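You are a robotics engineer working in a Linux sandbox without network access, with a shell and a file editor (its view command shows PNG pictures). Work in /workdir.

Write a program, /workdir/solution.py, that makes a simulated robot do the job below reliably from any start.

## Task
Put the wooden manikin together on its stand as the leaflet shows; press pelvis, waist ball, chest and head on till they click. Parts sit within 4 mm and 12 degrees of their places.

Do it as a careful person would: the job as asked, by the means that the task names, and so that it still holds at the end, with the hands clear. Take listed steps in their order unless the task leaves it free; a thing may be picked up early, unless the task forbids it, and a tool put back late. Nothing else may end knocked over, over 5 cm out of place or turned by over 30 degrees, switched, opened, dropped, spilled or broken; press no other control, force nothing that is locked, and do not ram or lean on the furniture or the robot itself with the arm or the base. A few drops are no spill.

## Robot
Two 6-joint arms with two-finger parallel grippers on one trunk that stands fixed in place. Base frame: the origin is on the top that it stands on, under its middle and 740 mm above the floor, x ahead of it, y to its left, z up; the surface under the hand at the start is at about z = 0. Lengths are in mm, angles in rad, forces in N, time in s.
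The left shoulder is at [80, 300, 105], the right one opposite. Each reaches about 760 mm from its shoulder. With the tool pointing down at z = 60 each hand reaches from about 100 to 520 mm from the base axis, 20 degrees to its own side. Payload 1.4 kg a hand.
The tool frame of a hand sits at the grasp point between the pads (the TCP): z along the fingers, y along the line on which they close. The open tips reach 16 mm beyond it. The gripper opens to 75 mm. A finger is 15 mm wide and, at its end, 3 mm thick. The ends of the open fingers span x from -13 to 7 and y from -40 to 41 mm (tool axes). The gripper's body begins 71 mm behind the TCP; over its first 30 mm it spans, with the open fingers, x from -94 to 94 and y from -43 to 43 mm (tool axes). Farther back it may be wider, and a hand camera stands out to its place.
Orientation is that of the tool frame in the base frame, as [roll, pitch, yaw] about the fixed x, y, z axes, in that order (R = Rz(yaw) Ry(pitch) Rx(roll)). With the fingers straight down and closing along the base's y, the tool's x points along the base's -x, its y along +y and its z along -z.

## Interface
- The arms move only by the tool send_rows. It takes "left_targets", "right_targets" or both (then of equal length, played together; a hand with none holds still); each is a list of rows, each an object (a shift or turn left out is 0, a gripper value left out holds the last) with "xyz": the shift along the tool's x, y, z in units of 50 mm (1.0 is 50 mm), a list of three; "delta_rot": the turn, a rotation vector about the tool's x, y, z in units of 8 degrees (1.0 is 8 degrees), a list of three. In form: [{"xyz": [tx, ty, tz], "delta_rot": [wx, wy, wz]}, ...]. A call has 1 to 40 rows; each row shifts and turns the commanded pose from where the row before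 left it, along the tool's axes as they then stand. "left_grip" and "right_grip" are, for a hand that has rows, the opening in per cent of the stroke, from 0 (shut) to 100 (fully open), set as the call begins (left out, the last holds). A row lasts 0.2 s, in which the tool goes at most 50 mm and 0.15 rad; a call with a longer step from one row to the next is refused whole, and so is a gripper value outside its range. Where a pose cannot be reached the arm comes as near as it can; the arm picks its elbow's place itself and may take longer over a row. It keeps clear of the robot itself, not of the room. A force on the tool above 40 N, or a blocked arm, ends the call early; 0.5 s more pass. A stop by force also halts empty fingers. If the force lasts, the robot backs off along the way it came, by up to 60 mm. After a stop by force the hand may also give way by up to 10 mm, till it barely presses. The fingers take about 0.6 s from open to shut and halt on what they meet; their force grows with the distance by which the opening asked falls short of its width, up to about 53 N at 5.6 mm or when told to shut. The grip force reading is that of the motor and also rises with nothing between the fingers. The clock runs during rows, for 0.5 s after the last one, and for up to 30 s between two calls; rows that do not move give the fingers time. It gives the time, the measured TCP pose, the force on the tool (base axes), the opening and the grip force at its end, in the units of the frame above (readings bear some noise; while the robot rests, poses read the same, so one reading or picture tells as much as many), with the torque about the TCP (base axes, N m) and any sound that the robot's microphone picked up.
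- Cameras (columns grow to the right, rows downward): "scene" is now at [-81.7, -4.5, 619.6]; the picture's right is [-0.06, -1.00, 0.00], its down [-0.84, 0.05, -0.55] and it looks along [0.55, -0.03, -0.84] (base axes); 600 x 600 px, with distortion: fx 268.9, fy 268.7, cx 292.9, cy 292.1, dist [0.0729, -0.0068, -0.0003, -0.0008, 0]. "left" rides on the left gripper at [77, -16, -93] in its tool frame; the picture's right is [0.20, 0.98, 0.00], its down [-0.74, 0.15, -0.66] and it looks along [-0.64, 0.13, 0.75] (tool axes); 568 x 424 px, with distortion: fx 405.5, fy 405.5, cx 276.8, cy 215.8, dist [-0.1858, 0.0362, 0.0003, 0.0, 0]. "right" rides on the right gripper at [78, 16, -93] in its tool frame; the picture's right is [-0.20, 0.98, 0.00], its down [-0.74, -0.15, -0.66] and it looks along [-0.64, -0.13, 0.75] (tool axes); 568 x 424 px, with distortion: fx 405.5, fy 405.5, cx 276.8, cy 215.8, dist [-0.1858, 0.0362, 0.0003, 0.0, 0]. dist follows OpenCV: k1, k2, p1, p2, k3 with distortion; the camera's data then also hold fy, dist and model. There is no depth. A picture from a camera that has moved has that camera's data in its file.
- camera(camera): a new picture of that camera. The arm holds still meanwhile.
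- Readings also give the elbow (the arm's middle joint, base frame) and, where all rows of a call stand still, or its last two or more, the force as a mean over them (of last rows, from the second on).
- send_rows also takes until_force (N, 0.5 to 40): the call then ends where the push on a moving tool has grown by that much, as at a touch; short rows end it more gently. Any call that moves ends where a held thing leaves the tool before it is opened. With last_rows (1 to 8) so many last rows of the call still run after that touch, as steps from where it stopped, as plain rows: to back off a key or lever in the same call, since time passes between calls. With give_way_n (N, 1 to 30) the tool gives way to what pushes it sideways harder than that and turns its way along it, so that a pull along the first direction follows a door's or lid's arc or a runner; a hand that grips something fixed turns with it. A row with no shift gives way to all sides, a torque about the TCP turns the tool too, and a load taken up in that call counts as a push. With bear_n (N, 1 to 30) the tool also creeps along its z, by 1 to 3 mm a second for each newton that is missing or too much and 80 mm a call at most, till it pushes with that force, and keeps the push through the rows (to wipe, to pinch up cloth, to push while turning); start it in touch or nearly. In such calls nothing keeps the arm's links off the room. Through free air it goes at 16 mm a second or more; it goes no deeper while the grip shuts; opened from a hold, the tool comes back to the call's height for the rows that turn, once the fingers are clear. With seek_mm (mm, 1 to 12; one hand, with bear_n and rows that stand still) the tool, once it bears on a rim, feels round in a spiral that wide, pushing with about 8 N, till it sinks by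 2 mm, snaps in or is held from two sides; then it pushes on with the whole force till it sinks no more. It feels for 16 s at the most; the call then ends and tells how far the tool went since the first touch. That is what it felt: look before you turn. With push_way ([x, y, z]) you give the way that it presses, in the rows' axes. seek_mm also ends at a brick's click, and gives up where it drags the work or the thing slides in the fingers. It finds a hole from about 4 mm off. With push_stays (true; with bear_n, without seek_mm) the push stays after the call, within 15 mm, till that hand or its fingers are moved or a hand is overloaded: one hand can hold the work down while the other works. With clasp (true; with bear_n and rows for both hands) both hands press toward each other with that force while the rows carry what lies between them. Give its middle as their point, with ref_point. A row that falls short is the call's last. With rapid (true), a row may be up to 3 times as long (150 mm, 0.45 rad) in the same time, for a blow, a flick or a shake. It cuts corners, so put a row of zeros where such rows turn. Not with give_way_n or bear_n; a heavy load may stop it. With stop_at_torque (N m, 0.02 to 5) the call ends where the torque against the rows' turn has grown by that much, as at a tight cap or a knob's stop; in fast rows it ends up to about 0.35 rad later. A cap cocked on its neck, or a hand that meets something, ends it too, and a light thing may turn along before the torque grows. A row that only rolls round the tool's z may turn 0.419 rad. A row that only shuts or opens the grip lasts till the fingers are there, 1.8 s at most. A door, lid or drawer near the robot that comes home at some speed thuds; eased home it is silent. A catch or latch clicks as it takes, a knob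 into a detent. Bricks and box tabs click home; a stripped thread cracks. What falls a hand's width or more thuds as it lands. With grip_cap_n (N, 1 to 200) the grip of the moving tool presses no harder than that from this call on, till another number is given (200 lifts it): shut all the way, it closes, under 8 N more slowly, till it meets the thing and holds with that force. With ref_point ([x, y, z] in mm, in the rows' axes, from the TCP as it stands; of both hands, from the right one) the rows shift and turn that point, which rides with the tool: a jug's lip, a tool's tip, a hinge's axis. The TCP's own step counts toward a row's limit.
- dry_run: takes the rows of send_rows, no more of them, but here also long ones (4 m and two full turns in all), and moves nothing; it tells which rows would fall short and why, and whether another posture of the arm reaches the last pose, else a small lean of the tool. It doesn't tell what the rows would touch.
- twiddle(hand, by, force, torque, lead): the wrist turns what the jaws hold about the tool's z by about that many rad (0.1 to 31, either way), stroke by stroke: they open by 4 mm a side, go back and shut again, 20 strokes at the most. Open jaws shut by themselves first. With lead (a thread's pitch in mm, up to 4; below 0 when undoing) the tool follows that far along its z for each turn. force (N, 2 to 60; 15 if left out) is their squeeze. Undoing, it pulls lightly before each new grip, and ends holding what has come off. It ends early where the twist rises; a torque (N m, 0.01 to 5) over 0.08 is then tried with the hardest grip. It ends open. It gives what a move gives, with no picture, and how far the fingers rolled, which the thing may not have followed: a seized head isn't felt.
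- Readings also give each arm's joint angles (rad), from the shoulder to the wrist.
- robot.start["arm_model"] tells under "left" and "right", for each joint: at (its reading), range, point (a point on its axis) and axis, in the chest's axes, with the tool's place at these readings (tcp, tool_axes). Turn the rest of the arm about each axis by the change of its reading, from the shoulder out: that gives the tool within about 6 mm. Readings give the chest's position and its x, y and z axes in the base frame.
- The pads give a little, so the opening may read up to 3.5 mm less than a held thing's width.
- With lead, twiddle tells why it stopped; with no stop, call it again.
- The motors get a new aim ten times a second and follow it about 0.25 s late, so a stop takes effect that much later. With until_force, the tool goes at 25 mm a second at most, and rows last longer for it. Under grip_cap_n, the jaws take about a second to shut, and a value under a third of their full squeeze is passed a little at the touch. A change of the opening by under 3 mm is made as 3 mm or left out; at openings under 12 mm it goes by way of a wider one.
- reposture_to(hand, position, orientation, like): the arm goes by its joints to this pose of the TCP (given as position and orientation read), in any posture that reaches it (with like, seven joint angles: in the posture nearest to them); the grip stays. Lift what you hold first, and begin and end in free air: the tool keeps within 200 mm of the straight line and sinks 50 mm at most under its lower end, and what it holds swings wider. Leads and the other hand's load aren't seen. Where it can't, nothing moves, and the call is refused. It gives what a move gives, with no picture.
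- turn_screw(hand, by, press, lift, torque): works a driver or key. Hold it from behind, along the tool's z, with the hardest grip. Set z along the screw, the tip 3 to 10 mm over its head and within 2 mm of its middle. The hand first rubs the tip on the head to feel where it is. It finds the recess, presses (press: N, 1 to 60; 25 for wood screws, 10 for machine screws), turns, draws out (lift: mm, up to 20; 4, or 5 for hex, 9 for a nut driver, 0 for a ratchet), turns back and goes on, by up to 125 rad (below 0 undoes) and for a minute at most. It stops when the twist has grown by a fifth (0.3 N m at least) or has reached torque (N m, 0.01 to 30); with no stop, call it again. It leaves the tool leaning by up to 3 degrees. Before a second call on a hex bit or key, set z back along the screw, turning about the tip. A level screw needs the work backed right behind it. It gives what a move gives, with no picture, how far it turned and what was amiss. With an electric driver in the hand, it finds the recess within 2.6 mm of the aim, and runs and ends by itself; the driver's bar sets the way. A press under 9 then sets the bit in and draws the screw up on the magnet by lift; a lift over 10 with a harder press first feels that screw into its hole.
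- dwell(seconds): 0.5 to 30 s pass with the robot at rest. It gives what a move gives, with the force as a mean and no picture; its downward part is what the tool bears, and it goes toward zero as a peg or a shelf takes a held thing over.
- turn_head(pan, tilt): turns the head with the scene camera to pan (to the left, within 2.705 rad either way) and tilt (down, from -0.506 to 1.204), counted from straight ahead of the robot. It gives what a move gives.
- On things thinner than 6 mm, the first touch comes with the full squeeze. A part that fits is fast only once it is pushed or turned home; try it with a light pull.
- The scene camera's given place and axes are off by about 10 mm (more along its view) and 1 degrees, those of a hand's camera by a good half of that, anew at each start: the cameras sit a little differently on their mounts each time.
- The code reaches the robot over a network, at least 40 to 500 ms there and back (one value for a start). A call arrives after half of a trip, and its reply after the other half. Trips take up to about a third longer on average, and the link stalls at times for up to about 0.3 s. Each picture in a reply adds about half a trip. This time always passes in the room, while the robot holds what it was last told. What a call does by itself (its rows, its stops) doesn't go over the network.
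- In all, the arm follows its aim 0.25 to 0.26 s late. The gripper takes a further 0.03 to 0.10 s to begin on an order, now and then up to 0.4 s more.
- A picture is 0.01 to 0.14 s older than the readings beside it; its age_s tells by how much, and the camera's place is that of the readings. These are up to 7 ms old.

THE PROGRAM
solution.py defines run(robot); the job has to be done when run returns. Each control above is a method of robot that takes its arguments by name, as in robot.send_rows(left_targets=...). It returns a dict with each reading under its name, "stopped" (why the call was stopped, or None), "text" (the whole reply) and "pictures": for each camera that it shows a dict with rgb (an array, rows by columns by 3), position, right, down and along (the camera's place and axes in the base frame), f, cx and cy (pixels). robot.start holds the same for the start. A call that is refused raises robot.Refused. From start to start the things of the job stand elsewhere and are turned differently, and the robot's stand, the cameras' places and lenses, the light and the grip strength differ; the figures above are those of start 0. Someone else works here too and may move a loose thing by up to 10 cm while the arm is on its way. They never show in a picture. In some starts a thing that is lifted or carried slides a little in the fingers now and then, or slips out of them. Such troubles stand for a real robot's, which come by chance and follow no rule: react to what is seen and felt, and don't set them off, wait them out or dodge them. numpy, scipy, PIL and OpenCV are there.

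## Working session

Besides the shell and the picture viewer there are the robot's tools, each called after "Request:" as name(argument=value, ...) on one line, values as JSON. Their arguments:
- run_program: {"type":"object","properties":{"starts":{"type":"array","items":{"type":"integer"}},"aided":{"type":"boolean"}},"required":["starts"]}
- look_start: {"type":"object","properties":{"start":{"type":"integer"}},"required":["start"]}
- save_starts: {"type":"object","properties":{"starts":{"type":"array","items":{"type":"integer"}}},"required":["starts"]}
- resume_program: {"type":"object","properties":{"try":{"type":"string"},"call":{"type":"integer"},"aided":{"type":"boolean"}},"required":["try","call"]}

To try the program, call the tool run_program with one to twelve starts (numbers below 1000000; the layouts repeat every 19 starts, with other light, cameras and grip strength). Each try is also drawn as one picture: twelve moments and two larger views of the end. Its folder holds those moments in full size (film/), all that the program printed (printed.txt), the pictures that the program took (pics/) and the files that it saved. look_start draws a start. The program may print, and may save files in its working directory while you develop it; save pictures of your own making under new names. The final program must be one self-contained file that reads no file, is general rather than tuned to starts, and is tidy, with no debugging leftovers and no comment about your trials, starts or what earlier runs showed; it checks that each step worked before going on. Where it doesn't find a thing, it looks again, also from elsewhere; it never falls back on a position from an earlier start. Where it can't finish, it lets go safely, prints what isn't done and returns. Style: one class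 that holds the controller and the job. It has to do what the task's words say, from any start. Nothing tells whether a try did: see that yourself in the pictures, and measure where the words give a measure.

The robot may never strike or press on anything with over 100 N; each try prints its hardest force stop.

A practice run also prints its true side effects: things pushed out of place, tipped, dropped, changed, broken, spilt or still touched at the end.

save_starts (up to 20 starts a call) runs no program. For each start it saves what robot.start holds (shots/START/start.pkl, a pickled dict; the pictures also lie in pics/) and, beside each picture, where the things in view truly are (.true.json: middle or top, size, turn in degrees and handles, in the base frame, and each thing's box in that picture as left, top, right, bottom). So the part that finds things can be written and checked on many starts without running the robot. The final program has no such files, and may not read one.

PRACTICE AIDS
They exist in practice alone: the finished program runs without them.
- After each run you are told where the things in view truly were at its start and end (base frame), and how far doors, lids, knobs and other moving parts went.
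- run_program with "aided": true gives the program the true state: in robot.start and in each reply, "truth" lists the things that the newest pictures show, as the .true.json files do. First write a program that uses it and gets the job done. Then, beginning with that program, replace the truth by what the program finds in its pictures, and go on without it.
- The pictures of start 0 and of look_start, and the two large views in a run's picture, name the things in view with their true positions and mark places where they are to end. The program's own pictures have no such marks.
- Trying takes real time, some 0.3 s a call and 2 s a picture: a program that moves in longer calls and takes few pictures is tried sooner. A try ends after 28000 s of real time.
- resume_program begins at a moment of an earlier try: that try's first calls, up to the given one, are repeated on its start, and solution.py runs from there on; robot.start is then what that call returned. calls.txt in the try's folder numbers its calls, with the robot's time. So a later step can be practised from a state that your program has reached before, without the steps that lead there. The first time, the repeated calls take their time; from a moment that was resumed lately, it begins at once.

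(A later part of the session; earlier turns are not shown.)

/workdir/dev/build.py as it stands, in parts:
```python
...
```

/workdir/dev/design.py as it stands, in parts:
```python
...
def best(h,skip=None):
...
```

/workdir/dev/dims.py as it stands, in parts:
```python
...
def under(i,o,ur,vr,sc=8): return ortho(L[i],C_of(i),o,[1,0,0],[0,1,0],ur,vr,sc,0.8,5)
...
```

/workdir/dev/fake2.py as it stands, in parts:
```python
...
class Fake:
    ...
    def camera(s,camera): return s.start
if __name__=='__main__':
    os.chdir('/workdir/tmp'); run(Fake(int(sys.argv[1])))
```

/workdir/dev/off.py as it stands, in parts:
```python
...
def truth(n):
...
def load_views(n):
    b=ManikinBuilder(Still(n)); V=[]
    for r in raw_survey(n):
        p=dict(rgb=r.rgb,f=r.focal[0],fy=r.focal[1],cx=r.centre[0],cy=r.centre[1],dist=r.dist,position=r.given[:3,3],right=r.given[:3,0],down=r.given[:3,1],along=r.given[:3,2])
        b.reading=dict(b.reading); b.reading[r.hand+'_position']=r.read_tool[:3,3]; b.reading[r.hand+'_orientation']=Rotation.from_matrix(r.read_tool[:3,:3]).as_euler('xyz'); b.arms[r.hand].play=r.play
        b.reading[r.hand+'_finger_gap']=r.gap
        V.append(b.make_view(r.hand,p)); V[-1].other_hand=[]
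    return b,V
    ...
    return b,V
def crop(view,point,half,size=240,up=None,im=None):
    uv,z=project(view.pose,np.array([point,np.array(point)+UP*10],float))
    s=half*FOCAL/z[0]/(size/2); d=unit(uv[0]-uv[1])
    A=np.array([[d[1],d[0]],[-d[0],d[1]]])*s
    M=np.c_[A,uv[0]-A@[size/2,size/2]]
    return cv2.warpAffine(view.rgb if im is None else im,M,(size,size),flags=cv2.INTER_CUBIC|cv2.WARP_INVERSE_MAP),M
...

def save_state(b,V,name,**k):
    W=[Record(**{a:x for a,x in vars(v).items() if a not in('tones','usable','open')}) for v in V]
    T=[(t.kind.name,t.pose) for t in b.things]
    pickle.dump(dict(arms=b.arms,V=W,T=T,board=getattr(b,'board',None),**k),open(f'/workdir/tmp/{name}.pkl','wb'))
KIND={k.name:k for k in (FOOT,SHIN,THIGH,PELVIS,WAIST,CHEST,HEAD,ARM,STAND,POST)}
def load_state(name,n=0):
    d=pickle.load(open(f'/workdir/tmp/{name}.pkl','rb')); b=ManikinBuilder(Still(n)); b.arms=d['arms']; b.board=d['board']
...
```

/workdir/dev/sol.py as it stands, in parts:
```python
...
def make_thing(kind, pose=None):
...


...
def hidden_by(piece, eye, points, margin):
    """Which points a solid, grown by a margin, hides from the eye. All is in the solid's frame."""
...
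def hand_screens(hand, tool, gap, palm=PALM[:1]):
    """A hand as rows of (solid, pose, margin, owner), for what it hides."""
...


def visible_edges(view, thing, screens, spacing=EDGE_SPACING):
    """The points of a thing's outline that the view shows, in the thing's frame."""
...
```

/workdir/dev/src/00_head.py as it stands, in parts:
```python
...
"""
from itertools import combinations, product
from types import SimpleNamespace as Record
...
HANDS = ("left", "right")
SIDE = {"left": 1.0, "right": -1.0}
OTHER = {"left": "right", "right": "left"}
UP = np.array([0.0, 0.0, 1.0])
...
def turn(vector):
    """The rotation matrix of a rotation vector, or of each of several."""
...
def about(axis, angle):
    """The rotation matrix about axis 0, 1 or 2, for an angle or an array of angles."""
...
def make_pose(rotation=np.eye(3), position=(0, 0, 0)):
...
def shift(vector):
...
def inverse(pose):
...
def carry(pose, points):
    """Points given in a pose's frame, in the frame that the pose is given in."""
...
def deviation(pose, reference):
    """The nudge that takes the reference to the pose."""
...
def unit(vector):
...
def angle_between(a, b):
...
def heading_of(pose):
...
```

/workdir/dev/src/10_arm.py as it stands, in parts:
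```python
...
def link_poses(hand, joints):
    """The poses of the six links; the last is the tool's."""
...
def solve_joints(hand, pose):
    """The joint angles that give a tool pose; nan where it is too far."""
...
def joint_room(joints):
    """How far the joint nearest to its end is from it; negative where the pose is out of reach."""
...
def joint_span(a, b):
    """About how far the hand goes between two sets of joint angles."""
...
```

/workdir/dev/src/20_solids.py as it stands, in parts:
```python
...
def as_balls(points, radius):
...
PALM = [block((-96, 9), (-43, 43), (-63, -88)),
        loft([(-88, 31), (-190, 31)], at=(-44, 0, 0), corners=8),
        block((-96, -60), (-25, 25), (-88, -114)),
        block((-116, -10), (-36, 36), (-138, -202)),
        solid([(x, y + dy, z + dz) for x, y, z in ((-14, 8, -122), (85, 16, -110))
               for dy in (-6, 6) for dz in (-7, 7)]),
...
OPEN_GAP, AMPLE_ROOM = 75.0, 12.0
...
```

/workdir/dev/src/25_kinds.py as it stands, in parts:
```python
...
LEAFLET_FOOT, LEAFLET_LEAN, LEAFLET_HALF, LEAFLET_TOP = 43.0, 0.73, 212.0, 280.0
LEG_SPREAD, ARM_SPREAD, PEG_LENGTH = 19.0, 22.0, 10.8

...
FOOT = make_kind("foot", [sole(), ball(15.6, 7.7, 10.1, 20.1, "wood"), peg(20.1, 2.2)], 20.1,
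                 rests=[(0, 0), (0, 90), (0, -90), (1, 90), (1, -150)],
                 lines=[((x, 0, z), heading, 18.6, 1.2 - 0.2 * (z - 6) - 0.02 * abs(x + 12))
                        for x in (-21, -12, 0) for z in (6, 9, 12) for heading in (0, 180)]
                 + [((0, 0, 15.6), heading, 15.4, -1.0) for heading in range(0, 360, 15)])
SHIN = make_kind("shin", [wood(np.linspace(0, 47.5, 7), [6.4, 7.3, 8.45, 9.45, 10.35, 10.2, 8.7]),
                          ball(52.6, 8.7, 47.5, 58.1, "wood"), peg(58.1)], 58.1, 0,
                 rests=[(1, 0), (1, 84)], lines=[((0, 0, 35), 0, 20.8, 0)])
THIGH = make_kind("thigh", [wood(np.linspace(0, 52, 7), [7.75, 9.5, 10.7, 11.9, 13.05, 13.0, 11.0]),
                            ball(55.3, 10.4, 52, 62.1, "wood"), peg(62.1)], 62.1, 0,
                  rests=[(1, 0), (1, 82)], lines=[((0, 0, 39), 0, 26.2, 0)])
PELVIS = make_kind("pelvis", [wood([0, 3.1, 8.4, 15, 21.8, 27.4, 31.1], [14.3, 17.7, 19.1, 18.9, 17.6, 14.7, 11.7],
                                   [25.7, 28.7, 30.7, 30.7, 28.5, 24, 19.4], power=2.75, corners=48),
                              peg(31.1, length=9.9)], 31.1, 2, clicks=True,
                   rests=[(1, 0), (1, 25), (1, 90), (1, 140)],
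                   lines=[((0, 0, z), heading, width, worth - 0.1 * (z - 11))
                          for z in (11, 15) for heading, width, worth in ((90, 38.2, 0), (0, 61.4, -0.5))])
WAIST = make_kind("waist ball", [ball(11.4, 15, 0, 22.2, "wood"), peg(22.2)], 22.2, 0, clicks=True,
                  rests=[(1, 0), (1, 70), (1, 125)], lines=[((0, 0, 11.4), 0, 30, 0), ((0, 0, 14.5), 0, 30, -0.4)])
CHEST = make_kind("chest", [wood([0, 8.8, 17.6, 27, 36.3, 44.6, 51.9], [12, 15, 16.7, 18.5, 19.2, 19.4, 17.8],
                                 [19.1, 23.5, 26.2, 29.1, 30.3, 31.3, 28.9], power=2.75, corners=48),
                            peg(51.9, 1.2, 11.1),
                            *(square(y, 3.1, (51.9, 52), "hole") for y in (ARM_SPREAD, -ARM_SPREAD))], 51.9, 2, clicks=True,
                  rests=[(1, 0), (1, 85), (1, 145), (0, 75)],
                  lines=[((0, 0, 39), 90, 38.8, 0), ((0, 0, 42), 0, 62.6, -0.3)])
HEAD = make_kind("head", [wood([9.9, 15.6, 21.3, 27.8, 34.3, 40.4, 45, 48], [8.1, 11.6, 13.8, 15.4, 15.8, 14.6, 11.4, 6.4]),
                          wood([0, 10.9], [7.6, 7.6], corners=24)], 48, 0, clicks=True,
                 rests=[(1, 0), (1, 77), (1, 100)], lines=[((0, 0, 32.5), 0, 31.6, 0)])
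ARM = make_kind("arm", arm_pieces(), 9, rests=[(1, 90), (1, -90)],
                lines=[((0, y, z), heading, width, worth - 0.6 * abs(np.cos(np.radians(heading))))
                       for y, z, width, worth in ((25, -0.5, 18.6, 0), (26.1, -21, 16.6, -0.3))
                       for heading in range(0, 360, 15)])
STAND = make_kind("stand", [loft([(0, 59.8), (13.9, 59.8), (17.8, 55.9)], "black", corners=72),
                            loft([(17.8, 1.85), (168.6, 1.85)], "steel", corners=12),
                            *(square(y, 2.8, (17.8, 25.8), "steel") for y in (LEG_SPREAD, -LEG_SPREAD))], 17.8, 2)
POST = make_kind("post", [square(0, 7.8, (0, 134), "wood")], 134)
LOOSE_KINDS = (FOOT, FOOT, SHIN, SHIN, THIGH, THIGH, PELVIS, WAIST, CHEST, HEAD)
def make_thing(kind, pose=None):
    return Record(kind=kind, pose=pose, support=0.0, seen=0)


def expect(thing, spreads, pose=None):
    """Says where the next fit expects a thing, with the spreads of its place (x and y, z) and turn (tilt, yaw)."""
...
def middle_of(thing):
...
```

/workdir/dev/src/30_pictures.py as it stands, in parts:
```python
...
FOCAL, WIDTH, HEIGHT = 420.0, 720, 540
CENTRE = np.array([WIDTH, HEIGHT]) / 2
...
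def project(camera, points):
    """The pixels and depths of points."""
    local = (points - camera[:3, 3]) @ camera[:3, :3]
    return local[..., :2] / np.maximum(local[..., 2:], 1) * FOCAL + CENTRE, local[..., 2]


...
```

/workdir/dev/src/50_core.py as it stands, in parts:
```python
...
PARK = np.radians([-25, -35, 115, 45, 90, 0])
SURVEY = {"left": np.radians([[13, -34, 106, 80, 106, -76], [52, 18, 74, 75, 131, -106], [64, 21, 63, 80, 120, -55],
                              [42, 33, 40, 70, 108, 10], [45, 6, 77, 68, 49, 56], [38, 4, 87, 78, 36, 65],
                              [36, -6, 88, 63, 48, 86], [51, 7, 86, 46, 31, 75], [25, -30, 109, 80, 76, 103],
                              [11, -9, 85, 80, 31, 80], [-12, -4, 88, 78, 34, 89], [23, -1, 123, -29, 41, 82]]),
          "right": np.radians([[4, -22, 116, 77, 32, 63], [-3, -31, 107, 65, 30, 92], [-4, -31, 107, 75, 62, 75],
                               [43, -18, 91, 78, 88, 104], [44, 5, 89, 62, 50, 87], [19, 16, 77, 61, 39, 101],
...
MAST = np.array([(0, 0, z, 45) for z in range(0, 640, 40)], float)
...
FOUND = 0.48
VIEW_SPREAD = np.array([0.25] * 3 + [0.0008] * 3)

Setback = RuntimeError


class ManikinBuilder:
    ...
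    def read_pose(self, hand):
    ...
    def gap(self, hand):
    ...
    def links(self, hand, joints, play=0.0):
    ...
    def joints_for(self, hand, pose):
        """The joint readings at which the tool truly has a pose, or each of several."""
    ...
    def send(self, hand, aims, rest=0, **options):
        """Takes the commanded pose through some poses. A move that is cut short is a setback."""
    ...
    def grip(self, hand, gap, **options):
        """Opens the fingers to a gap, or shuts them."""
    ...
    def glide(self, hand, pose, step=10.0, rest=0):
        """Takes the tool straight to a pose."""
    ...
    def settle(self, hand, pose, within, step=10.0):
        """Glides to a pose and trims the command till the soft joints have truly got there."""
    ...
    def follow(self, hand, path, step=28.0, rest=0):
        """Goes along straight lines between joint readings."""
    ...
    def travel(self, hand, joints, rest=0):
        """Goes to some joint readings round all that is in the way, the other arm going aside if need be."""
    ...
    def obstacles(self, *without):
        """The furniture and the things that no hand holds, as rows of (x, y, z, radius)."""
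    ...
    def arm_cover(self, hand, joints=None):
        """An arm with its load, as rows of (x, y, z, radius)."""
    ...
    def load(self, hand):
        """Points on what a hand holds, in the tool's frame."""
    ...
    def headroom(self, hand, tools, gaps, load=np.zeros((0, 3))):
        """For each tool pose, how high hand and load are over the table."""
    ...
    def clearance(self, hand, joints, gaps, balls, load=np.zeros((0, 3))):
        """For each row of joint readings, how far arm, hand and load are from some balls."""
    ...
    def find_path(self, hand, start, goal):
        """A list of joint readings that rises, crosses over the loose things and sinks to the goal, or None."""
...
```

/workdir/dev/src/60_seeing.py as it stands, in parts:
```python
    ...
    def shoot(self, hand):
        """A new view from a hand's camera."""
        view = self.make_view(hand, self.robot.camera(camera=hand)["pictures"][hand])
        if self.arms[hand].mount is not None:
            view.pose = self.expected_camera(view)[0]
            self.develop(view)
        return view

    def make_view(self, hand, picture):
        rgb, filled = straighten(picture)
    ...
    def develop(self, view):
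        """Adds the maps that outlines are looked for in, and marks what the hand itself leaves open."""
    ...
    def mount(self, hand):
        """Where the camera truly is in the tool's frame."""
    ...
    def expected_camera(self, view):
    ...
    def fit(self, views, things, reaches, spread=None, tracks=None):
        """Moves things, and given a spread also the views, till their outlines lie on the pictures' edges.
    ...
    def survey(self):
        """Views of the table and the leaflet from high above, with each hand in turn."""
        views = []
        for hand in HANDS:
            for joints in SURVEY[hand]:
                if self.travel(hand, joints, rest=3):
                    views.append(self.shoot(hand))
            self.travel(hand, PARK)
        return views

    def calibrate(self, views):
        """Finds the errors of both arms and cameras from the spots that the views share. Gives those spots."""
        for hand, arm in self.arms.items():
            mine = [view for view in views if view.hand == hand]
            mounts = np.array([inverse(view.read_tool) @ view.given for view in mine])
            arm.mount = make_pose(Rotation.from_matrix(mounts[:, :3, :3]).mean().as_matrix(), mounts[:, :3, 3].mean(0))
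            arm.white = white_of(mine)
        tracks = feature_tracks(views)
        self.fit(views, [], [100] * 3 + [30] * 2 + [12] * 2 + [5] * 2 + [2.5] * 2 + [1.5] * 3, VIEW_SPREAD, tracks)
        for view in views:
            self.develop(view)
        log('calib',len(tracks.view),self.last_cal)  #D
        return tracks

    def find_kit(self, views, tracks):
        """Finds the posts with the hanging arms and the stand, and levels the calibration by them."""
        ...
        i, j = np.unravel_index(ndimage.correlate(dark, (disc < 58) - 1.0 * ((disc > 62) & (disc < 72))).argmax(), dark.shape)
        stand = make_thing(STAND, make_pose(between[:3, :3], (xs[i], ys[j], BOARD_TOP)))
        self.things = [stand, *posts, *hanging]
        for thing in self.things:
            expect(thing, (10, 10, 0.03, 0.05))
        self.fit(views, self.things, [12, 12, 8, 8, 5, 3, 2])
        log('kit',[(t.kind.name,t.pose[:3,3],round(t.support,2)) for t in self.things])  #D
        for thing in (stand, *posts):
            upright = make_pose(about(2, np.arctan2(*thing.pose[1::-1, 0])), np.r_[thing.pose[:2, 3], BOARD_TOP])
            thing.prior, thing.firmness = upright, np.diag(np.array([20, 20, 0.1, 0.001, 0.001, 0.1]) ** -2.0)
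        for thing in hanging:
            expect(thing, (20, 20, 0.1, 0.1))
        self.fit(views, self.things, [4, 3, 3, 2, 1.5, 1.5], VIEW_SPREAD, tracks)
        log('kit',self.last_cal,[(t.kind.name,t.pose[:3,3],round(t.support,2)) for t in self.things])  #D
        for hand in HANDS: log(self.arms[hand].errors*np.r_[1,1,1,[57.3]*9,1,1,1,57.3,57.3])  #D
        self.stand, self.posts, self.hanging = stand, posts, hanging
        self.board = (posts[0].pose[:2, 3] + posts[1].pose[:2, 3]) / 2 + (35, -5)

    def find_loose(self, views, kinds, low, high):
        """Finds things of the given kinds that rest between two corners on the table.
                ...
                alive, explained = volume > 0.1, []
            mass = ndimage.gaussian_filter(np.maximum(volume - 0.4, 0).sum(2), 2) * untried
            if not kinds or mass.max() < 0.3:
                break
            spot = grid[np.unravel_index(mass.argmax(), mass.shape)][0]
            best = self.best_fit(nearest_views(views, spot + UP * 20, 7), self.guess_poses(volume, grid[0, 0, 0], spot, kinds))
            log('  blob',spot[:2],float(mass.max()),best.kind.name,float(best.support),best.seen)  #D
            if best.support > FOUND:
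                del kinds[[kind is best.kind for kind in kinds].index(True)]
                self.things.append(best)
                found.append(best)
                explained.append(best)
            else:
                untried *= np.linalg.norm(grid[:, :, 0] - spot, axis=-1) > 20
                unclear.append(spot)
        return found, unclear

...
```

```bash
cd /workdir/dev; python3 - <<'E'
p='/workdir/dev/src/25_kinds.py'; s=open(p).read()
s=s.replace("return Record(kind=kind, pose=pose, support=0.0, seen=0)","return Record(identity=object(), kind=kind, pose=pose, support=0.0, seen=0)")
s+='''

def nearest_spin(kind, pose, like):
    """Of the poses in which a thing looks as it does in this one, the one that is turned most like another."""
    if kind.symmetry:
        poses = pose @ kind.spins
        return poses[(poses[:, :3, :3] * like[:3, :3]).sum((1, 2)).argmax()]
    return make_pose(turn(np.cross(like[:3, 2], pose[:3, 2]) / np.sinc(angle_between(like[:3, 2], pose[:3, 2]) / np.pi))
                     @ like[:3, :3], pose[:3, 3])


def make_seats(stand):
    """The places of the parts in the leaflet's order. Each names the seats under it and its offset to the left."""
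    def seat(name, kind, under, offset=0.0, lead=PEG_LENGTH):
        return Record(name=name, kind=kind, under=under, offset=offset, lead=lead, part=None)

    base = Record(name="stand", kind=STAND, under=[], part=stand)
    feet = [seat(hand + " foot", FOOT, [base], SIDE[hand] * LEG_SPREAD, 8.0) for hand in HANDS]
    shins = [seat(hand + " shin", SHIN, [foot]) for hand, foot in zip(HANDS, feet)]
    thighs = [seat(hand + " thigh", THIGH, [shin]) for hand, shin in zip(HANDS, shins)]
    pelvis = seat("pelvis", PELVIS, thighs)
    waist = seat("waist ball", WAIST, [pelvis])
    chest = seat("chest", CHEST, [waist])
    arms = [seat(hand + " arm", ARM, [chest], SIDE[hand] * ARM_SPREAD) for hand in HANDS]
    return [*feet, *shins, *thighs, pelvis, waist, chest, *arms, seat("head", HEAD, [chest])]
'''
open(p,'w').write(s)

p='/workdir/dev/src/60_seeing.py'; s=open(p).read()
a=s.index('        views = []\n        for hand in HANDS:\n            for joints in SURVEY'); b=s.index('    def calibrate')
s=s[:a]+'''        views = []
        for hand in HANDS:
            for joints in SURVEY[hand]:
                with suppress(Setback):
                    self.travel(hand, joints, rest=3)
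                    views.append(self.shoot(hand))
            self.travel(hand, PARK)
        return views

'''+s[b:]
s=s.replace("np.arctan2(*thing.pose[1::-1, 0])","heading_of(thing.pose)")
s=s.replace('''        self.stand, self.posts, self.hanging = stand, posts, hanging
        self.board = (posts[0].pose[:2, 3] + posts[1].pose[:2, 3]) / 2 + (35, -5)
''','''        self.stand, self.seats = stand, make_seats(stand)
        self.board = (posts[0].pose[:2, 3] + posts[1].pose[:2, 3]) / 2 + (35, -5)
        y, z = np.mgrid[-LEAFLET_HALF:LEAFLET_HALF + 1:20, 0:LEAFLET_TOP:16].reshape(2, -1)
        leaflet = np.c_[LEAFLET_FOOT + LEAFLET_LEAN * z + 12, y, z] + (*self.board, 0)
        self.furniture = np.r_[MAST, as_balls(leaflet, 18)]
''')
s=s.replace("del kinds[[kind is best.kind for kind in kinds].index(True)]","kinds.remove(best.kind)")
s=s.replace('''            self.develop(view)
        return view
''','''            self.develop(view)
        self.log_view(view)  #D
        return view
''')
open(p,'w').write(s)
p='/workdir/dev/src/00_head.py'; s=open(p).read()
s=s.replace("from itertools","from contextlib import suppress\nfrom itertools")
open(p,'w').write(s)
p='/workdir/dev/src/50_core.py'; s=open(p).read()
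s=s.replace('''
Setback = RuntimeError
''','''GRIP_FORCE, PRESS_FORCE = 30.0, 33.0
PICK_SPARE, PLACE_SPARE = 15.0, 7.0          # how much wider than a part the fingers open
STANDOFF, LIFT = 40.0, 30.0

Setback = RuntimeError
''')
open(p,'w').write(s)
E
cat > src/70_planning.py <<'E'

    # ------------------------------------------------------------ planning

    def seat_pose(self, seat):
        """Where a part belongs, going by the things that it rests on."""
        below = [under.part for under in seat.under]
        tops = np.array([carry(thing.pose, (0, seat.offset, thing.kind.height)) for thing in below])
        place, heading = tops.mean(0), heading_of(below[0].pose if seat.offset else self.stand.pose)
        if seat.kind is PELVIS:
            place[:2] = carry(self.stand.pose, UP * ROD_TOP)[:2]
            heading = np.arctan2(tops[1, 0] - tops[0, 0], tops[0, 1] - tops[1, 1])
        return make_pose(about(2, heading + np.pi * (seat.kind is ARM and seat.offset < 0)), place)

    def pose_costs(self, hand, tools, gaps, balls=None):
        """What it costs to take or leave something at each of some tool poses; infinite where that cannot be done.

        Without balls only the table and the arm's reach are minded.
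        """
        costs = np.full(len(tools), np.inf)
        keep = np.nonzero(tools[:, 2, 2] < 0.35)[0]
        keep = keep[self.headroom(hand, tools[keep], gaps[keep]) > 0.5]
        keep = keep[joint_room(solve_joints(hand, tools[keep])) > 0]
        stages = [tools[keep] @ shift(UP * -STANDOFF * share) for share in (0, 0.4, 1)] + [shift(UP * LIFT) @ tools[keep]]
        joints = np.array([self.joints_for(hand, stage) for stage in stages]).reshape(4, -1, 6)
        ease, room = joint_room(joints).min(0), np.full(len(keep), AMPLE_ROOM)
        for stage in joints if balls is not None else ():
            alive = (ease > 0.06) & (room > 1.5)
            if alive.any():
                room[alive] = np.minimum(room[alive], self.clearance(hand, stage[alive], gaps[keep][alive], balls))
        costs[keep] = np.where((ease > 0.06) & (room > 1.5), 1.5 * (1 - ease / 0.35).clip(0) ** 2
                               + 3 * (1 - room / 9).clip(0) ** 2, np.inf)
        return costs

    def grasp_costs(self, hand, kind, pose, placing, grasps=None, wanted=True, balls=None):
        """The cost of each grasp with a part at a pose, for each of the part's spins."""
        grasps = grasps or kind.grasps
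        tools = pose @ kind.spins @ grasps.poses[:, None]
        costs = np.full(tools.shape[:2], np.inf)
        i, j = np.nonzero(np.broadcast_to(wanted, costs.shape[::-1]).T)
        gaps = np.minimum(grasps.widths + (PLACE_SPARE if placing else PICK_SPARE), OPEN_GAP)
        costs[i, j] = self.pose_costs(hand, tools[i, j], gaps[i], balls)
        if placing:
            pixels = project(tools @ self.mount(hand), pose[:3, 3])[0]
            steepness = unit(pose[:3, 3] - (tools @ self.mount(hand))[..., :3, 3])[..., 2]
            return costs + 1.5 * steepness ** 2 + (np.abs(pixels - CENTRE) > 0.7 * CENTRE).any(-1)
        return costs + 0.6 * (1 + tools[..., 2, 2])

    def plan_move(self, thing, goals):
        """The cheapest way to take a thing to one of some poses in one grasp, or None."""
        kind, balls, plans = thing.kind, self.obstacles(thing), []
        for hand, goal in product(HANDS, goals):
            stages, wanted = ((thing.pose, False), (goal, True)), True
            for known, (pose, placing) in product((None, balls), stages):
                costs = self.grasp_costs(hand, kind, pose, placing, wanted=wanted, balls=known)
                wanted = np.isfinite(costs).any(1)
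                if not placing:
                    taking = costs
            total = taking.min(1) + costs.min(1) - kind.grasps.worth
            k = total.argmin()
            if np.isfinite(total[k]):
                plans.append(Record(cost=total[k], hand=hand, thing=thing, goal=goal, width=kind.grasps.widths[k],
                                    grasp=kind.spins[taking[k].argmin()] @ kind.grasps.poses[k]))
        return min(plans, key=lambda plan: plan.cost, default=None)

    def plan_placing(self, hand, goals):
        """Which of some poses suits the held part as it lies in the fingers: its number and spun form, or None."""
        arm = self.arms[hand]
        kind, balls = arm.held.kind, self.obstacles()
        grasps = Record(poses=inverse(arm.grasp)[None], widths=np.array([self.gap(hand) + 1.5]))
        costs = np.array([self.grasp_costs(hand, kind, goal, True, grasps, balls=balls)[0] for goal in goals])
        number, spin = np.unravel_index(costs.argmin(), costs.shape)
        log('placing costs',costs.min(1))  #D
        return (number, goals[number] @ kind.spins[spin]) if np.isfinite(costs.min()) else None

    def plan_watching(self, hand, point, working, away):
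        """Joint readings, best first, from which a hand's camera sees a point across the other camera's view.

        The other arm is to go through some joint readings.
        """
        heading, dip, roll, distance = (part.ravel() for part in np.meshgrid(
            np.radians(np.arange(0, 360, 12)), np.radians([-12, -3, 6, 15, 27, 40]), np.radians(np.arange(0, 360, 24)), (195, 240)))
        rotations = about(2, heading) @ about(1, np.pi / 2 + dip) @ about(2, roll)
        ways = rotations[..., 2]
        tools = make_pose(rotations, point - ways * distance[:, None]) @ inverse(self.mount(hand))
        joints = self.joints_for(hand, tools)
        other_tool = self.links(OTHER[hand], working[0])[-1]
        other_way = unit((point - (other_tool @ self.mount(OTHER[hand]))[:3, 3]) * (1, 1, 0))
        costs = (3 * (ways @ other_way) ** 2 + 3 * (dip - away) ** 2 + distance / 150
                 + np.nan_to_num(joint_span(joints, self.joints(hand))) / 1500)
        keep = np.nonzero((joint_room(joints) > 0.1) & (self.headroom(hand, tools, OPEN_GAP) > 25))[0]
        keep = keep[costs[keep].argsort()[:250]]
        balls = np.concatenate([self.obstacles(), *(self.arm_cover(OTHER[hand], stage) for stage in working)])
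        keep = keep[self.clearance(hand, joints[keep], OPEN_GAP, balls) >= AMPLE_ROOM][:60]
        screens = hand_screens(OTHER[hand], other_tool, self.gap(OTHER[hand]), PALM)
        screens += [(piece, thing.pose, 2.0, thing) for thing in self.things for piece in thing.kind.pieces
                    if thing.pose is not None and np.linalg.norm((thing.pose[:3, 3] - point)[:2]) > 30
                    and thing is not self.arms[OTHER[hand]].held]
        marks = point + np.array(list(product((-8, 8), (-8, 8), (-8, 0, 12))))
        for k in keep:
            eye = point - ways[k] * distance[k]
            costs[k] += 4 * np.any([hidden_by(piece, carry(inverse(pose), eye), carry(inverse(pose), marks), margin)
                                    for piece, pose, margin, _ in screens], axis=0).mean()
        log('watch',len(keep),np.sort(costs[keep])[:3],[np.degrees([heading[k],dip[k],roll[k]]) for k in keep[costs[keep].argsort()][:1]],other_way)  #D
        return joints[keep[costs[keep].argsort()]]
E
cat > src/80_handling.py <<'E'

    # ------------------------------------------------------------ picking

    def pick(self, plan):
        """Looks at a thing from close by, takes it up and sees how it lies in the fingers."""
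        hand, thing, arm = plan.hand, plan.thing, self.arms[plan.hand]
        self.grip(hand, OPEN_GAP)
        self.travel(hand, self.joints_for(hand, thing.pose @ plan.grasp @ shift(UP * -STANDOFF)), rest=3)
        view, before = self.shoot(hand), thing.pose
        self.fit([view], [expect(thing, (4, 1.5, 0.04, 0.15))], [14, 14, 8, 5, 3, 2])
        log('close look',thing.kind.name,deviation(thing.pose,before)*[1,1,1,57,57,57],thing.support); self.snap('pre',[view],[thing])  #D
        if thing.support < FOUND:
            thing.pose = None
            raise Setback(f"the {thing.kind.name} is not where it was")
        tool = nearest_spin(thing.kind, thing.pose, before) @ plan.grasp
        self.grip(hand, plan.width + PICK_SPARE)
        self.glide(hand, tool @ shift(UP * -STANDOFF / 2))
        self.settle(hand, tool, 1.6, step=6)
        self.grip(hand, 0, grip_cap_n=GRIP_FORCE)
        if not -4.5 < self.gap(hand) - plan.width < 3:
            raise Setback(f"the fingers missed the {thing.kind.name}")
        arm.held, arm.grasp = thing, inverse(self.tool(hand)) @ thing.pose
        self.glide(hand, shift(UP * LIFT) @ tool, step=6, rest=2)
        self.look_at_load(hand)

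    def look_at_load(self, hand):
        arm = self.arms[hand]
        view = self.shoot(hand)
        before=self.tool(hand) @ arm.grasp  #D
        self.fit([view], [expect(arm.held, (2, 2, 0.08, 0.08), self.tool(hand) @ arm.grasp)], [12, 8, 5, 3, 2])
        log('in hand',deviation(arm.held.pose,before)*[1,1,1,57,57,57],arm.held.support); self.snap('held',[view],[arm.held])  #D
        arm.grasp = inverse(self.tool(hand)) @ arm.held.pose

    # ------------------------------------------------------------ fitting a part

    def observe(self, hand, seat, part, reaches=(6, 4, 2.5, 1.5, 1.5)):
        """Finds a part and what is under its seat in new views from both cameras."""
        arm = self.arms[hand]
        views = [self.shoot(hand), self.shoot(OTHER[hand])]
        below = [under.part for under in seat.under]
        below += [self.stand] * (self.stand not in below)
        before=[t.pose for t in below]+[self.tool(hand) @ arm.grasp]  #D
        for thing in below:
            expect(thing, (1.5, 0.7, 0.01, 0.01) if thing is self.stand else (1.5, 1.0, 0.03, 0.05))
        expect(part, (2, 2, 0.06, 0.06), self.tool(hand) @ arm.grasp if arm.held else part.pose)
        self.fit(views, [part, *below], reaches, CLOSE_VIEW_SPREAD)
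        for t,p in zip([*below,part],before): log('    obs',t.kind.name,deviation(t.pose,p)*[1,1,1,57,57,57],t.support,t.seen)  #D
        log('    views',*[deviation(v.pose,self.expected_camera(v)[0])*[1,1,1,57,57,57] for v in views]); self.snap('obs',views,[part,*below],self.seat_pose(seat)[:3,3]+UP*12)  #D
        if arm.held:
            arm.grasp = inverse(self.tool(hand)) @ part.pose

    def line_up(self, hand, seat):
        """Brings the held part to just over its peg, going by both cameras."""
        arm = self.arms[hand]
        part = arm.held
        self.observe(hand, seat, part, (14, 14, 9, 6, 4, 2.5, 1.5))
        for attempt in range(6):
            goal = shift(UP * (seat.lead + 2.5)) @ nearest_spin(part.kind, self.seat_pose(seat), part.pose)
            miss = deviation(goal, part.pose)
            log('  miss',miss*[1,1,1,57,57,57])  #D
            if np.linalg.norm(miss * (1, 1, 0.25, 15, 15, 15)) < 0.6 + 0.08 * attempt:
                return
            self.settle(hand, goal @ inverse(arm.grasp), 0.5, step=5)
            self.observe(hand, seat, part)

    def height_over(self, hand, seat):
        return (self.tool(hand) @ self.arms[hand].grasp)[2, 3] - self.seat_pose(seat)[2, 3]

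    def sink(self, hand, depth, step=2.5, rest=2):
        """Lowers the command straight down."""
        count = int(abs(depth) / step) + 1
        self.send(hand, [shift(UP * -depth * k / count) @ self.arms[hand].aim for k in range(1, count + 1)], rest)

    def insert(self, hand, seat):
        """Lets the held part down over its peg, lifting it and lining it up anew if it lands on the peg's tip."""
        for _ in range(6):
            self.line_up(hand, seat)
            self.sink(hand, 10)
            log('  height',self.height_over(hand, seat))  #D
            if self.height_over(hand, seat) < seat.lead - 2.5:
                self.sink(hand, self.height_over(hand, seat) + 1.5)
                log('  height',self.height_over(hand, seat))  #D
                return
            self.observe(hand, seat, self.arms[hand].held)  #D
            self.sink(hand, -12)
        raise Setback(f"the {seat.name} does not go on")

    def press(self, hand, seat):
        for _ in range(9):
            self.sink(hand, 5, rest=2)
            log('  press',self.height_over(hand, seat),self.reading.keys()-self.robot.start.keys())  #D
            if "click" in self.reading["text"] or self.reading[hand + "_force"][2] > PRESS_FORCE:
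                break

    def let_go(self, hand):
        """Takes the push off, opens the fingers and draws the hand back."""
        arm = self.arms[hand]
        tool, arm.trim = self.tool(hand), np.zeros(6)
        self.glide(hand, shift(-UP) @ tool, step=6)
        self.grip(hand, self.gap(hand) + 1.5 + PLACE_SPARE)
        arm.held.pose, arm.held = self.tool(hand) @ arm.grasp, None
        self.glide(hand, tool @ shift(UP * -STANDOFF), step=7, rest=2)

    def fit_part(self, hand, seats):
        """Puts the held part on one of some free seats."""
        arm = self.arms[hand]
        part = arm.held
        number, goal = self.plan_placing(hand, [self.seat_pose(seat) for seat in seats])
        seat, tool = seats[number], goal @ inverse(arm.grasp)
        stages = self.joints_for(hand, np.array([shift(UP * (seat.lead + 13)) @ tool, tool, tool @ shift(UP * -STANDOFF)]))
        self.grip(OTHER[hand], OPEN_GAP)
        posts = self.plan_watching(OTHER[hand], goal[:3, 3] + UP * seat.lead, stages, 0.3 if part.kind is ARM else 0.05)
        self.travel(hand, stages[0])
        self.travel(OTHER[hand], posts[0], rest=3)
        self.insert(hand, seat)
        self.observe(hand, seat, part)
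        log('  seated',deviation(part.pose,nearest_spin(part.kind,self.seat_pose(seat),part.pose))*[1,1,1,57,57,57])  #D
        if part.kind.clicks:
            self.press(hand, seat)
        self.let_go(hand)
        self.observe(hand, seat, part)
        part.pose = nearest_spin(part.kind, part.pose, self.seat_pose(seat))
        log('  left',deviation(part.pose,self.seat_pose(seat))*[1,1,1,57,57,57])  #D
        seat.part = part
E
cat > src/90_job.py <<'E'

    # ------------------------------------------------------------ the job

    def look_round(self):
        """Raises both arms, calibrates them and finds the kit."""
        for hand in HANDS:
            self.follow(hand, [self.joints(hand) - (0, 0.35, 0, 0, 0, 0)])
            self.travel(hand, PARK)
        views = self.survey()
        self.keep_survey(views)  #D
        self.find_kit(views, self.calibrate(views))
        self.find_loose(views, LOOSE_KINDS, (40, -540), (620, 440))

    def advance(self):
        """Takes up the part that is next, or fits the one that is held."""
        kind = next(seat.kind for seat in self.seats if not seat.part)
        seats = [seat for seat in self.seats if seat.kind is kind and not seat.part]
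        for hand, arm in self.arms.items():
            if arm.held:
                return self.fit_part(hand, seats)
        loose = [thing for thing in self.things if thing.kind is kind and all(seat.part != thing for seat in self.seats)]
        plans = [self.plan_move(thing, [self.seat_pose(seat) for seat in seats]) for thing in loose]
        plan = min(filter(None, plans), key=lambda plan: plan.cost)
        log('PLAN',kind.name,plan.hand,plan.cost,plan.thing.pose[:3,3],plan.goal[:3,3],plan.grasp[:3,3],plan.grasp[:3,2])  #D
        self.pick(plan)

    def build(self):
        if not self.stand:  #D
         self.look_round()
        while not all(seat.part for seat in self.seats):
            self.checkpoint()  #D
            self.advance()
E
python3 - <<'E'
p='/workdir/dev/src/25_kinds.py'; s=open(p).read()
s=s.replace("LEG_SPREAD, ARM_SPREAD, PEG_LENGTH = 19.0, 22.0, 10.8","LEG_SPREAD, ARM_SPREAD, PEG_LENGTH, ROD_TOP = 19.0, 22.0, 10.8, 168.6").replace("(168.6, 1.85)","(ROD_TOP, 1.85)")
open(p,'w').write(s)
p='/workdir/dev/src/50_core.py'; s=open(p).read()
s=s.replace("VIEW_SPREAD = np.array([0.25] * 3 + [0.0008] * 3)","VIEW_SPREAD = np.array([0.25] * 3 + [0.0008] * 3)\nCLOSE_VIEW_SPREAD = np.array([1.2] * 3 + [0.004] * 3)")
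open(p,'w').write(s)
p='/workdir/dev/src/30_pictures.py'; s=open(p).read()
s=s.replace("    local = (points - camera[:3, 3]) @ camera[:3, :3]\n","    local = carry(inverse(camera), points).reshape(camera.shape[:-2] + np.shape(points))\n")
open(p,'w').write(s)
E
cat > devhooks.py <<'E'
import pickle as _pk, time as _time, os as _os, sys as _sys, glob as _glob, traceback as _tb
np.set_printoptions(precision=2,suppress=True,linewidth=220)
_LOG={'f':None,'t0':_time.time(),'calls':0,'quiet':False,'n':0,'live':False}
KIND={k.name:k for k in (FOOT,SHIN,THIGH,PELVIS,WAIST,CHEST,HEAD,ARM,STAND,POST)}
def log(*a):
    if _LOG['quiet']: return
    a=[round(float(x),2) if isinstance(x,(float,np.floating)) else x for x in a]
    if _LOG['f'] is None: print(*a)
    else: print(f"[{_LOG['calls']} {_time.time()-_LOG['t0']:.0f}s]",*a,file=_LOG['f'],flush=True)
def _log_move(self,hand,n,options):
    r=self.reading; d=deviation(self.read_pose(hand),self.arms[hand].aim)
    extra=[l for l in r['text'].split('\n') if l.strip() and not l.startswith(('left_','right_','t:','chest','head pan','left joints','right joints','truth'))]
    log('  mv',hand[0],n,{k:round(v,1) if isinstance(v,float) else v for k,v in options.items()} or '','at',self.tool(hand)[:3,3].round(1),'lag',d[:3].round(1),'F',r[hand+'_force'],'gap',r[hand+'_finger_gap'],r[hand+'_grip_force'],r['stopped'] or '',extra or '')
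ManikinBuilder.log_move=_log_move
def crop(view,point,half,size=240,up=None,im=None):
    uv,z=project(view.pose,np.array([point,np.array(point)+UP*10],float))
    s=half*FOCAL/z[0]/(size/2); d=unit(uv[0]-uv[1])
    A=np.array([[d[1],d[0]],[-d[0],d[1]]])*s
    M=np.c_[A,uv[0]-A@[size/2,size/2]]
    return cv2.warpAffine(view.rgb if im is None else im,M,(size,size),flags=cv2.INTER_CUBIC|cv2.WARP_INVERSE_MAP),M
def overlay(b,view,things,point,half,size=240,match=True):
    im,M=crop(view,point,half,size); Mi=cv2.invertAffineTransform(M); sc=b.screens(view)
    for t in things:
        if t.pose is None: continue
        e=visible_edges(view,t,sc,4)
        if not len(e.points): continue
        uv=project(view.pose,carry(t.pose,e.points))[0]
        for p in uv@Mi[:,:2].T+Mi[:,2]:
            x,y=np.round(p).astype(int)
            if 0<=x<size-1 and 0<=y<size-1: im[y:y+1+(size>300),x:x+1+(size>300)]=(0,255,255)
    return im
class _P(_pk.Pickler):
    def persistent_id(s,o): return o.name if isinstance(o,Record) and hasattr(o,'grasps') and hasattr(o,'spins') else None
class _U(_pk.Unpickler):
    def persistent_load(s,n): return KIND[n]
def _bare(v):
    d={a:x for a,x in vars(v).items() if a not in('tones','usable','open','rgb','filled','other_hand')}
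    d['png']=cv2.imencode('.png',v.rgb)[1]; d['filled']=np.packbits(v.filled); d['other_hand']=[(None,p,m,o) for _,p,m,o in v.other_hand]; return Record(**d)
def _dress(b,v):
    v.rgb=cv2.imdecode(v.png,1); v.filled=np.unpackbits(v.filled).reshape(HEIGHT,WIDTH)>0
    v.other_hand=[(a[0],)+r[1:] for a,r in zip(hand_screens('left',np.eye(4),0,PALM),v.other_hand)]
    if b.arms[v.hand].mount is not None: b.develop(v)
    return v
def _state(b): return {k:v for k,v in vars(b).items() if k not in('robot','last_edges','reading')}|{'reading':{k:v for k,v in b.reading.items() if k not in('pictures','truth')}}
def _snap(self,tag,views,things,point=None,half=None):
    if not _LOG['live']: return
    point=middle_of(things[0]) if point is None else point
    ims=[overlay(self,v,things,point,half or max(45,things[0].kind.radius*1.2),400) for v in views]
    cv2.imwrite(f"s_{_LOG['calls']:04d}_{tag}.jpg",np.hstack(ims)[...,::-1],[cv2.IMWRITE_JPEG_QUALITY,90])
    with open(f"v_{_LOG['calls']:04d}_{tag}.pkl",'wb') as f: _P(f).dump((_state(self),[_bare(v) for v in views],things))
ManikinBuilder.snap=_snap
ManikinBuilder.log_view=lambda s,v:None
def _keep_survey(self,views,tag='survey'):
    if _LOG['live']:
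        with open(f'v_{tag}.pkl','wb') as f: _P(f).dump((_state(self),[_bare(v) for v in views],[]))
ManikinBuilder.keep_survey=_keep_survey
def _checkpoint(self):
    if _LOG['live']:
        log('CHECKPOINT',_LOG['calls'],self.reading['t'])
        with open(f"ck_{_LOG['calls']:04d}.pkl",'wb') as f: _P(f).dump((_state(self),[],[]))
ManikinBuilder.checkpoint=_checkpoint
def load_snap(path):
    st,V,T=_U(open(path,'rb')).load(); b=ManikinBuilder.__new__(ManikinBuilder); b.__dict__.update(st)
    return b,[_dress(b,v) for v in V],T
class Counting:
    def __init__(s,robot): s._r=robot; s.start=robot.start; s.Refused=robot.Refused; s.truth=robot.start.get('truth')
    def __getattr__(s,n):
        f=getattr(s._r,n)
        def g(*a,**k):
            r=f(*a,**k); _LOG['calls']+=1
            if 'truth' in r and r.get('pictures'): s.truth=r['truth']
            return r
        return g
def begin(robot):
    _LOG['f']=open('log.txt','w'); _LOG['t0']=_time.time(); _LOG['live']=True; cv2.setNumThreads(1)
    b=ManikinBuilder(Counting(robot))
    if robot.start['t']>1:
        path=open('/workdir/dev/resume.txt').read().strip(); c=load_snap(path)[0]
        _LOG['calls']=int(_os.path.basename(path).split('_')[1][:4])
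        log('resumed',path,c.reading['t'],robot.start['t'],[(c.reading[h+'_position'],robot.start[h+'_position']) for h in HANDS])
        del c.reading; b.__dict__.update(c.__dict__)
    return b
E
cat > exp/main.py <<'E'
def run(robot):
    b=begin(robot)
    try: b.build()
    except Exception: log(_tb.format_exc()); print(_tb.format_exc()[-400:])
E
python3 - <<'E'
s=open('/workdir/dev/off.py').read()
a=s.index('def crop('); b=s.index('def save_state')
s=s[:a]+s[b:]
s=s.replace("KIND={k.name:k for k in (FOOT,SHIN,THIGH,PELVIS,WAIST,CHEST,HEAD,ARM,STAND,POST)}\n","")
open('/workdir/dev/off.py','w').write(s)
E
python3 build.py main; grep -n "truth" ../shots/0/pics/000_scene.true.json | head -2; python3 - <<'E'
import sys; sys.path.insert(0,'/workdir/dev')
from off import *
for n in (0,3,15): print([(t['name'][8:],t['centre'],t['yaw'],t['tilt'],t['foot_top_z']) for t in truth(n) if t['tilt']>0])
E
```

```text
[('arm', [425.0, 211.0, 88.0], 90.0, 3, [22.0, 154.0]), ('arm', [425.0, -281.0, 88.0], -90.0, 3, [22.0, 154.0]), ('chest', [440.0, -23.0, 27.0], 173.0, 85, [3.0, 52.0]), ('head', [196.0, -292.0, 17.0], -118.0, 97, [-9.0, 42.0])]
[('thigh', [173.0, 143.0, 13.0], 88.0, 85, [-8.0, 34.0]), ('arm', [425.0, 211.0, 88.0], 90.0, 3, [22.0, 154.0]), ('arm', [425.0, -281.0, 88.0], -90.0, 3, [22.0, 154.0]), ('waist ball', [168.0, -121.0, 12.0], -134.0, 125, [-15.0, 38.0]), ('chest', [429.0, -3.0, 27.0], 88.0, 85, [3.0, 52.0]), ('head', [299.0, -258.0, 22.0], 174.0, 77, [-3.0, 46.0])]
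[('foot', [421.0, 202.0, 10.0], 133.0, 90, [0.0, 19.0]), ('arm', [425.0, 111.0, 88.0], 90.0, 3, [22.0, 154.0]), ('arm', [425.0, -381.0, 88.0], -90.0, 3, [22.0, 154.0]), ('chest', [445.0, 5.0, 27.0], 84.0, 85, [3.0, 52.0]), ('head', [485.0, -398.0, 22.0], -76.0, 77, [-3.0, 46.0])]
```

```bash
cd /workdir/dev; ls src exp; cat > t12.py <<'E'
"""offline plan check on saved surveys"""
from off import *
def prepare(n):
    b,V,d=load_state(f'all{n}',n); b.seats=make_seats(b.stand)
    y, z = np.mgrid[-LEAFLET_HALF:LEAFLET_HALF + 1:20, 0:LEAFLET_TOP:16].reshape(2, -1)
    b.furniture=np.r_[MAST,as_balls(np.c_[LEAFLET_FOOT + LEAFLET_LEAN * z + 12, y, z] + (*b.board, 0),18)]
    return b
def put(b,h,q):
    P=link_poses(h,q)[-1]; b.reading=dict(b.reading); b.reading[h+'_position']=P[:3,3]; b.reading[h+'_orientation']=Rotation.from_matrix(P[:3,:3]).as_euler('xyz')
if __name__=='__main__':
  for n in map(int,sys.argv[1:]):
    b=prepare(n)
    for h in HANDS: put(b,h,PARK)
    while not all(s.part for s in b.seats):
        kind=next(s.kind for s in b.seats if not s.part); seats=[s for s in b.seats if s.kind is kind and not s.part]
        loose=[t for t in b.things if t.kind is kind and all(s.part!=t for s in b.seats)]
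        t0=time.time(); goals=[b.seat_pose(s) for s in seats]
        plans=[p for p in (b.plan_move(t,goals) for t in loose) if p]
        if not plans:
            print(kind.name,'NONE',[(t.pose[:3,3],t.pose[:3,2]) for t in loose]); t=loose[0] if loose else make_thing(kind); t.pose=goals[0]; seats[0].part=t; continue
        p=min(plans,key=lambda p:p.cost); t1=time.time(); h=p.hand; arm=b.arms[h]
        q=b.joints_for(h,p.thing.pose@p.grasp@shift(-UP*STANDOFF)); path=b.find_path(h,PARK,q); t2=time.time()
        arm.held,arm.grasp=p.thing,inverse(p.grasp); b.reading[h+'_finger_gap']=p.width-1
        sol._LOG['quiet']=True
        k,goal=b.plan_placing(h,goals); tool=goal@p.grasp; seat=seats[k]
        stages=b.joints_for(h,np.array([shift(UP*(seat.lead+13))@tool,tool,tool@shift(-UP*STANDOFF)]))
        path2=b.find_path(h,b.joints_for(h,shift(UP*LIFT)@p.thing.pose@p.grasp),stages[0]); t3=time.time()
        W=b.plan_watching(OTHER[h],goal[:3,3]+UP*seat.lead,stages,0.05); t4=time.time()
        cam=b.links(OTHER[h],W[0])[-1]@b.mount(OTHER[h]) if len(W) else np.eye(4)
        print(f'{seat.name:11s}',h[0],'cost %.1f'%p.cost,'pick z',(p.thing.pose@p.grasp)[:3,2],'place z',tool[:3,2],'x',tool[:3,0],'at',p.grasp[:3,3].round(0),'paths',path and len(path),path2 and len(path2),'watch',len(W),cam[:3,2],'t',np.diff([t0,t1,t2,t3,t4]).round(1))
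        p.thing.pose=goals[k]; seat.part=p.thing; arm.held=None; b.reading[h+'_finger_gap']=75
E
export OMP_NUM_THREADS=1 OPENBLAS_NUM_THREADS=1; python3 t12.py 3
```

```text
exp:
joints.py
main.py
survey.py

src:
00_head.py
10_arm.py
20_solids.py
25_kinds.py
30_pictures.py
40_edges.py
50_core.py
60_seeing.py
70_planning.py
80_handling.py
90_job.pyTraceback (most recent call last):
  File "/workdir/dev/t12.py", line 18, in <module>
    plans=[p for p in (b.plan_move(t,goals) for t in loose) if p]
                      ^^^^^^^^^^^^^^^^^^^^^^^^^^^^^^^^^^^^^
  File "/workdir/dev/t12.py", line 18, in <genexpr>
    plans=[p for p in (b.plan_move(t,goals) for t in loose) if p]
                       ~~~~~~~~~~~^^^^^^^^^
  File "/workdir/dev/sol.py", line 1271, in plan_move
    costs = self.grasp_costs(hand, kind, pose, placing, wanted=wanted, balls=known)
  File "/workdir/dev/sol.py", line 1260, in grasp_costs
    pixels = project(tools @ self.mount(hand), pose[:3, 3])[0]
             ~~~~~~~^^^^^^^^^^^^^^^^^^^^^^^^^^^^^^^^^^^^^^^
  File "/workdir/dev/sol.py", line 497, in project
    local = carry(inverse(camera), points).reshape(camera.shape[:-2] + np.shape(points))
ValueError: cannot reshape array of size 32472300 into shape (3290,1,3)
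```

```bash
cd /workdir/dev; python3 - <<'E'
p='/workdir/dev/src/30_pictures.py'; s=open(p).read()
s=s.replace("    local = carry(inverse(camera), points).reshape(camera.shape[:-2] + np.shape(points))\n","    local = (points - camera[:3, 3]) @ camera[:3, :3]\n")
open(p,'w').write(s)
p='/workdir/dev/src/70_planning.py'; s=open(p).read()
s=s.replace('''            pixels = project(tools @ self.mount(hand), pose[:3, 3])[0]
            steepness = unit(pose[:3, 3] - (tools @ self.mount(hand))[..., :3, 3])[..., 2]
''','''            pixels = project(self.mount(hand), (inverse(tools) @ pose)[..., :3, 3])[0]
            steepness = unit((pose - tools @ self.mount(hand))[..., :3, 3])[..., 2]
''')
open(p,'w').write(s)
E
python3 build.py main; export OMP_NUM_THREADS=1 OPENBLAS_NUM_THREADS=1; python3 t12.py 3
```

```text
foot NONE [(array([461.78, -66.89,   9.45]), array([0., 0., 1.])), (array([422.2 ,  74.64,   9.53]), array([-0.01, -0.  ,  1.  ]))]
foot NONE [(array([422.2 ,  74.64,   9.53]), array([-0.01, -0.  ,  1.  ]))]
right shin  r cost 0.4 pick z [ 0.73  0.11 -0.67] place z [-0.07  0.74 -0.67] x [ 0.06 -0.67 -0.74] at [-1. -0. 36.] paths 2 4 watch 2 [ 0.72 -0.52 -0.45] t [6.5 0.  0.1 0.1]
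left shin   l cost 0.5 pick z [-0.63 -0.4  -0.67] place z [ 0.07 -0.74 -0.67] x [-0.06  0.67 -0.74] at [ 1.  0. 36.] paths 2 5 watch 2 [ 0.78  0.57 -0.26] t [1.8 0.  0.2 0.1]
left thigh  l cost 0.1 pick z [ 0.22  0.01 -0.98] place z [ 0.28 -0.91 -0.31] x [-0.09  0.3  -0.95] at [-5.  0. 41.] paths 2 4 watch 52 [ 0.91  0.4  -0.1 ] t [4.  0.  0.2 0.2]
right thigh r cost 0.4 pick z [ 0.69  0.42 -0.59] place z [ 0.1   0.8  -0.59] x [-0.07 -0.58 -0.81] at [-1. -0. 40.] paths 3 5 watch 34 [ 0.96 -0.2   0.21] t [1.5 0.1 0.1 0.2]
pelvis      r cost 0.8 pick z [ 0.    0.68 -0.74] place z [ 0.01  0.67 -0.74] x [-0.01 -0.74 -0.67] at [-0. -3. 19.] paths 2 4 watch 20 [ 0.91 -0.4  -0.1 ] t [0.1 0.  0.2 0.1]
waist ball  r cost 3.2 pick z [ 0.56  0.3  -0.77] place z [0.12 0.99 0.1 ] x [ 0.01  0.1  -0.99] at [-11.   0.  10.] paths 2 5 watch 53 [ 0.91 -0.4  -0.1 ] t [0.2 0.  0.3 0.2]
chest       r cost 1.5 pick z [ 0.19 -0.07 -0.98] place z [ 0.99 -0.02  0.1 ] x [ 0.1  -0.   -0.99] at [-1.  0. 42.] paths 4 2 watch 16 [-0.31 -0.95  0.05] t [0.1 0.1 0.2 0.1]
left arm    l cost 1.9 pick z [ 0.26 -0.85 -0.46] place z [ 0.22 -0.89 -0.41] x [-0.1   0.39 -0.91] at [-2. 32.  3.] paths 2 4 watch 60 [ 0.91  0.4  -0.1 ] t [0.3 0.  0.1 0.1]
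right arm   r cost 2.9 pick z [ 0.3   0.78 -0.55] place z [ 0.24  0.83 -0.5 ] x [-0.14 -0.48 -0.87] at [ 2. 32.  3.] paths 2 4 watch 60 [ 0.91 -0.4  -0.1 ] t [0.1 0.  0.1 0.2]
head        r cost 0.1 pick z [-0.08  0.13 -0.99] place z [ 0.95 -0.02 -0.31] x [-0.31  0.01 -0.95] at [-5.  0. 34.] paths 2 5 watch 35 [-0.1  -0.99  0.05] t [0.5 0.  0.2 0.1]
```

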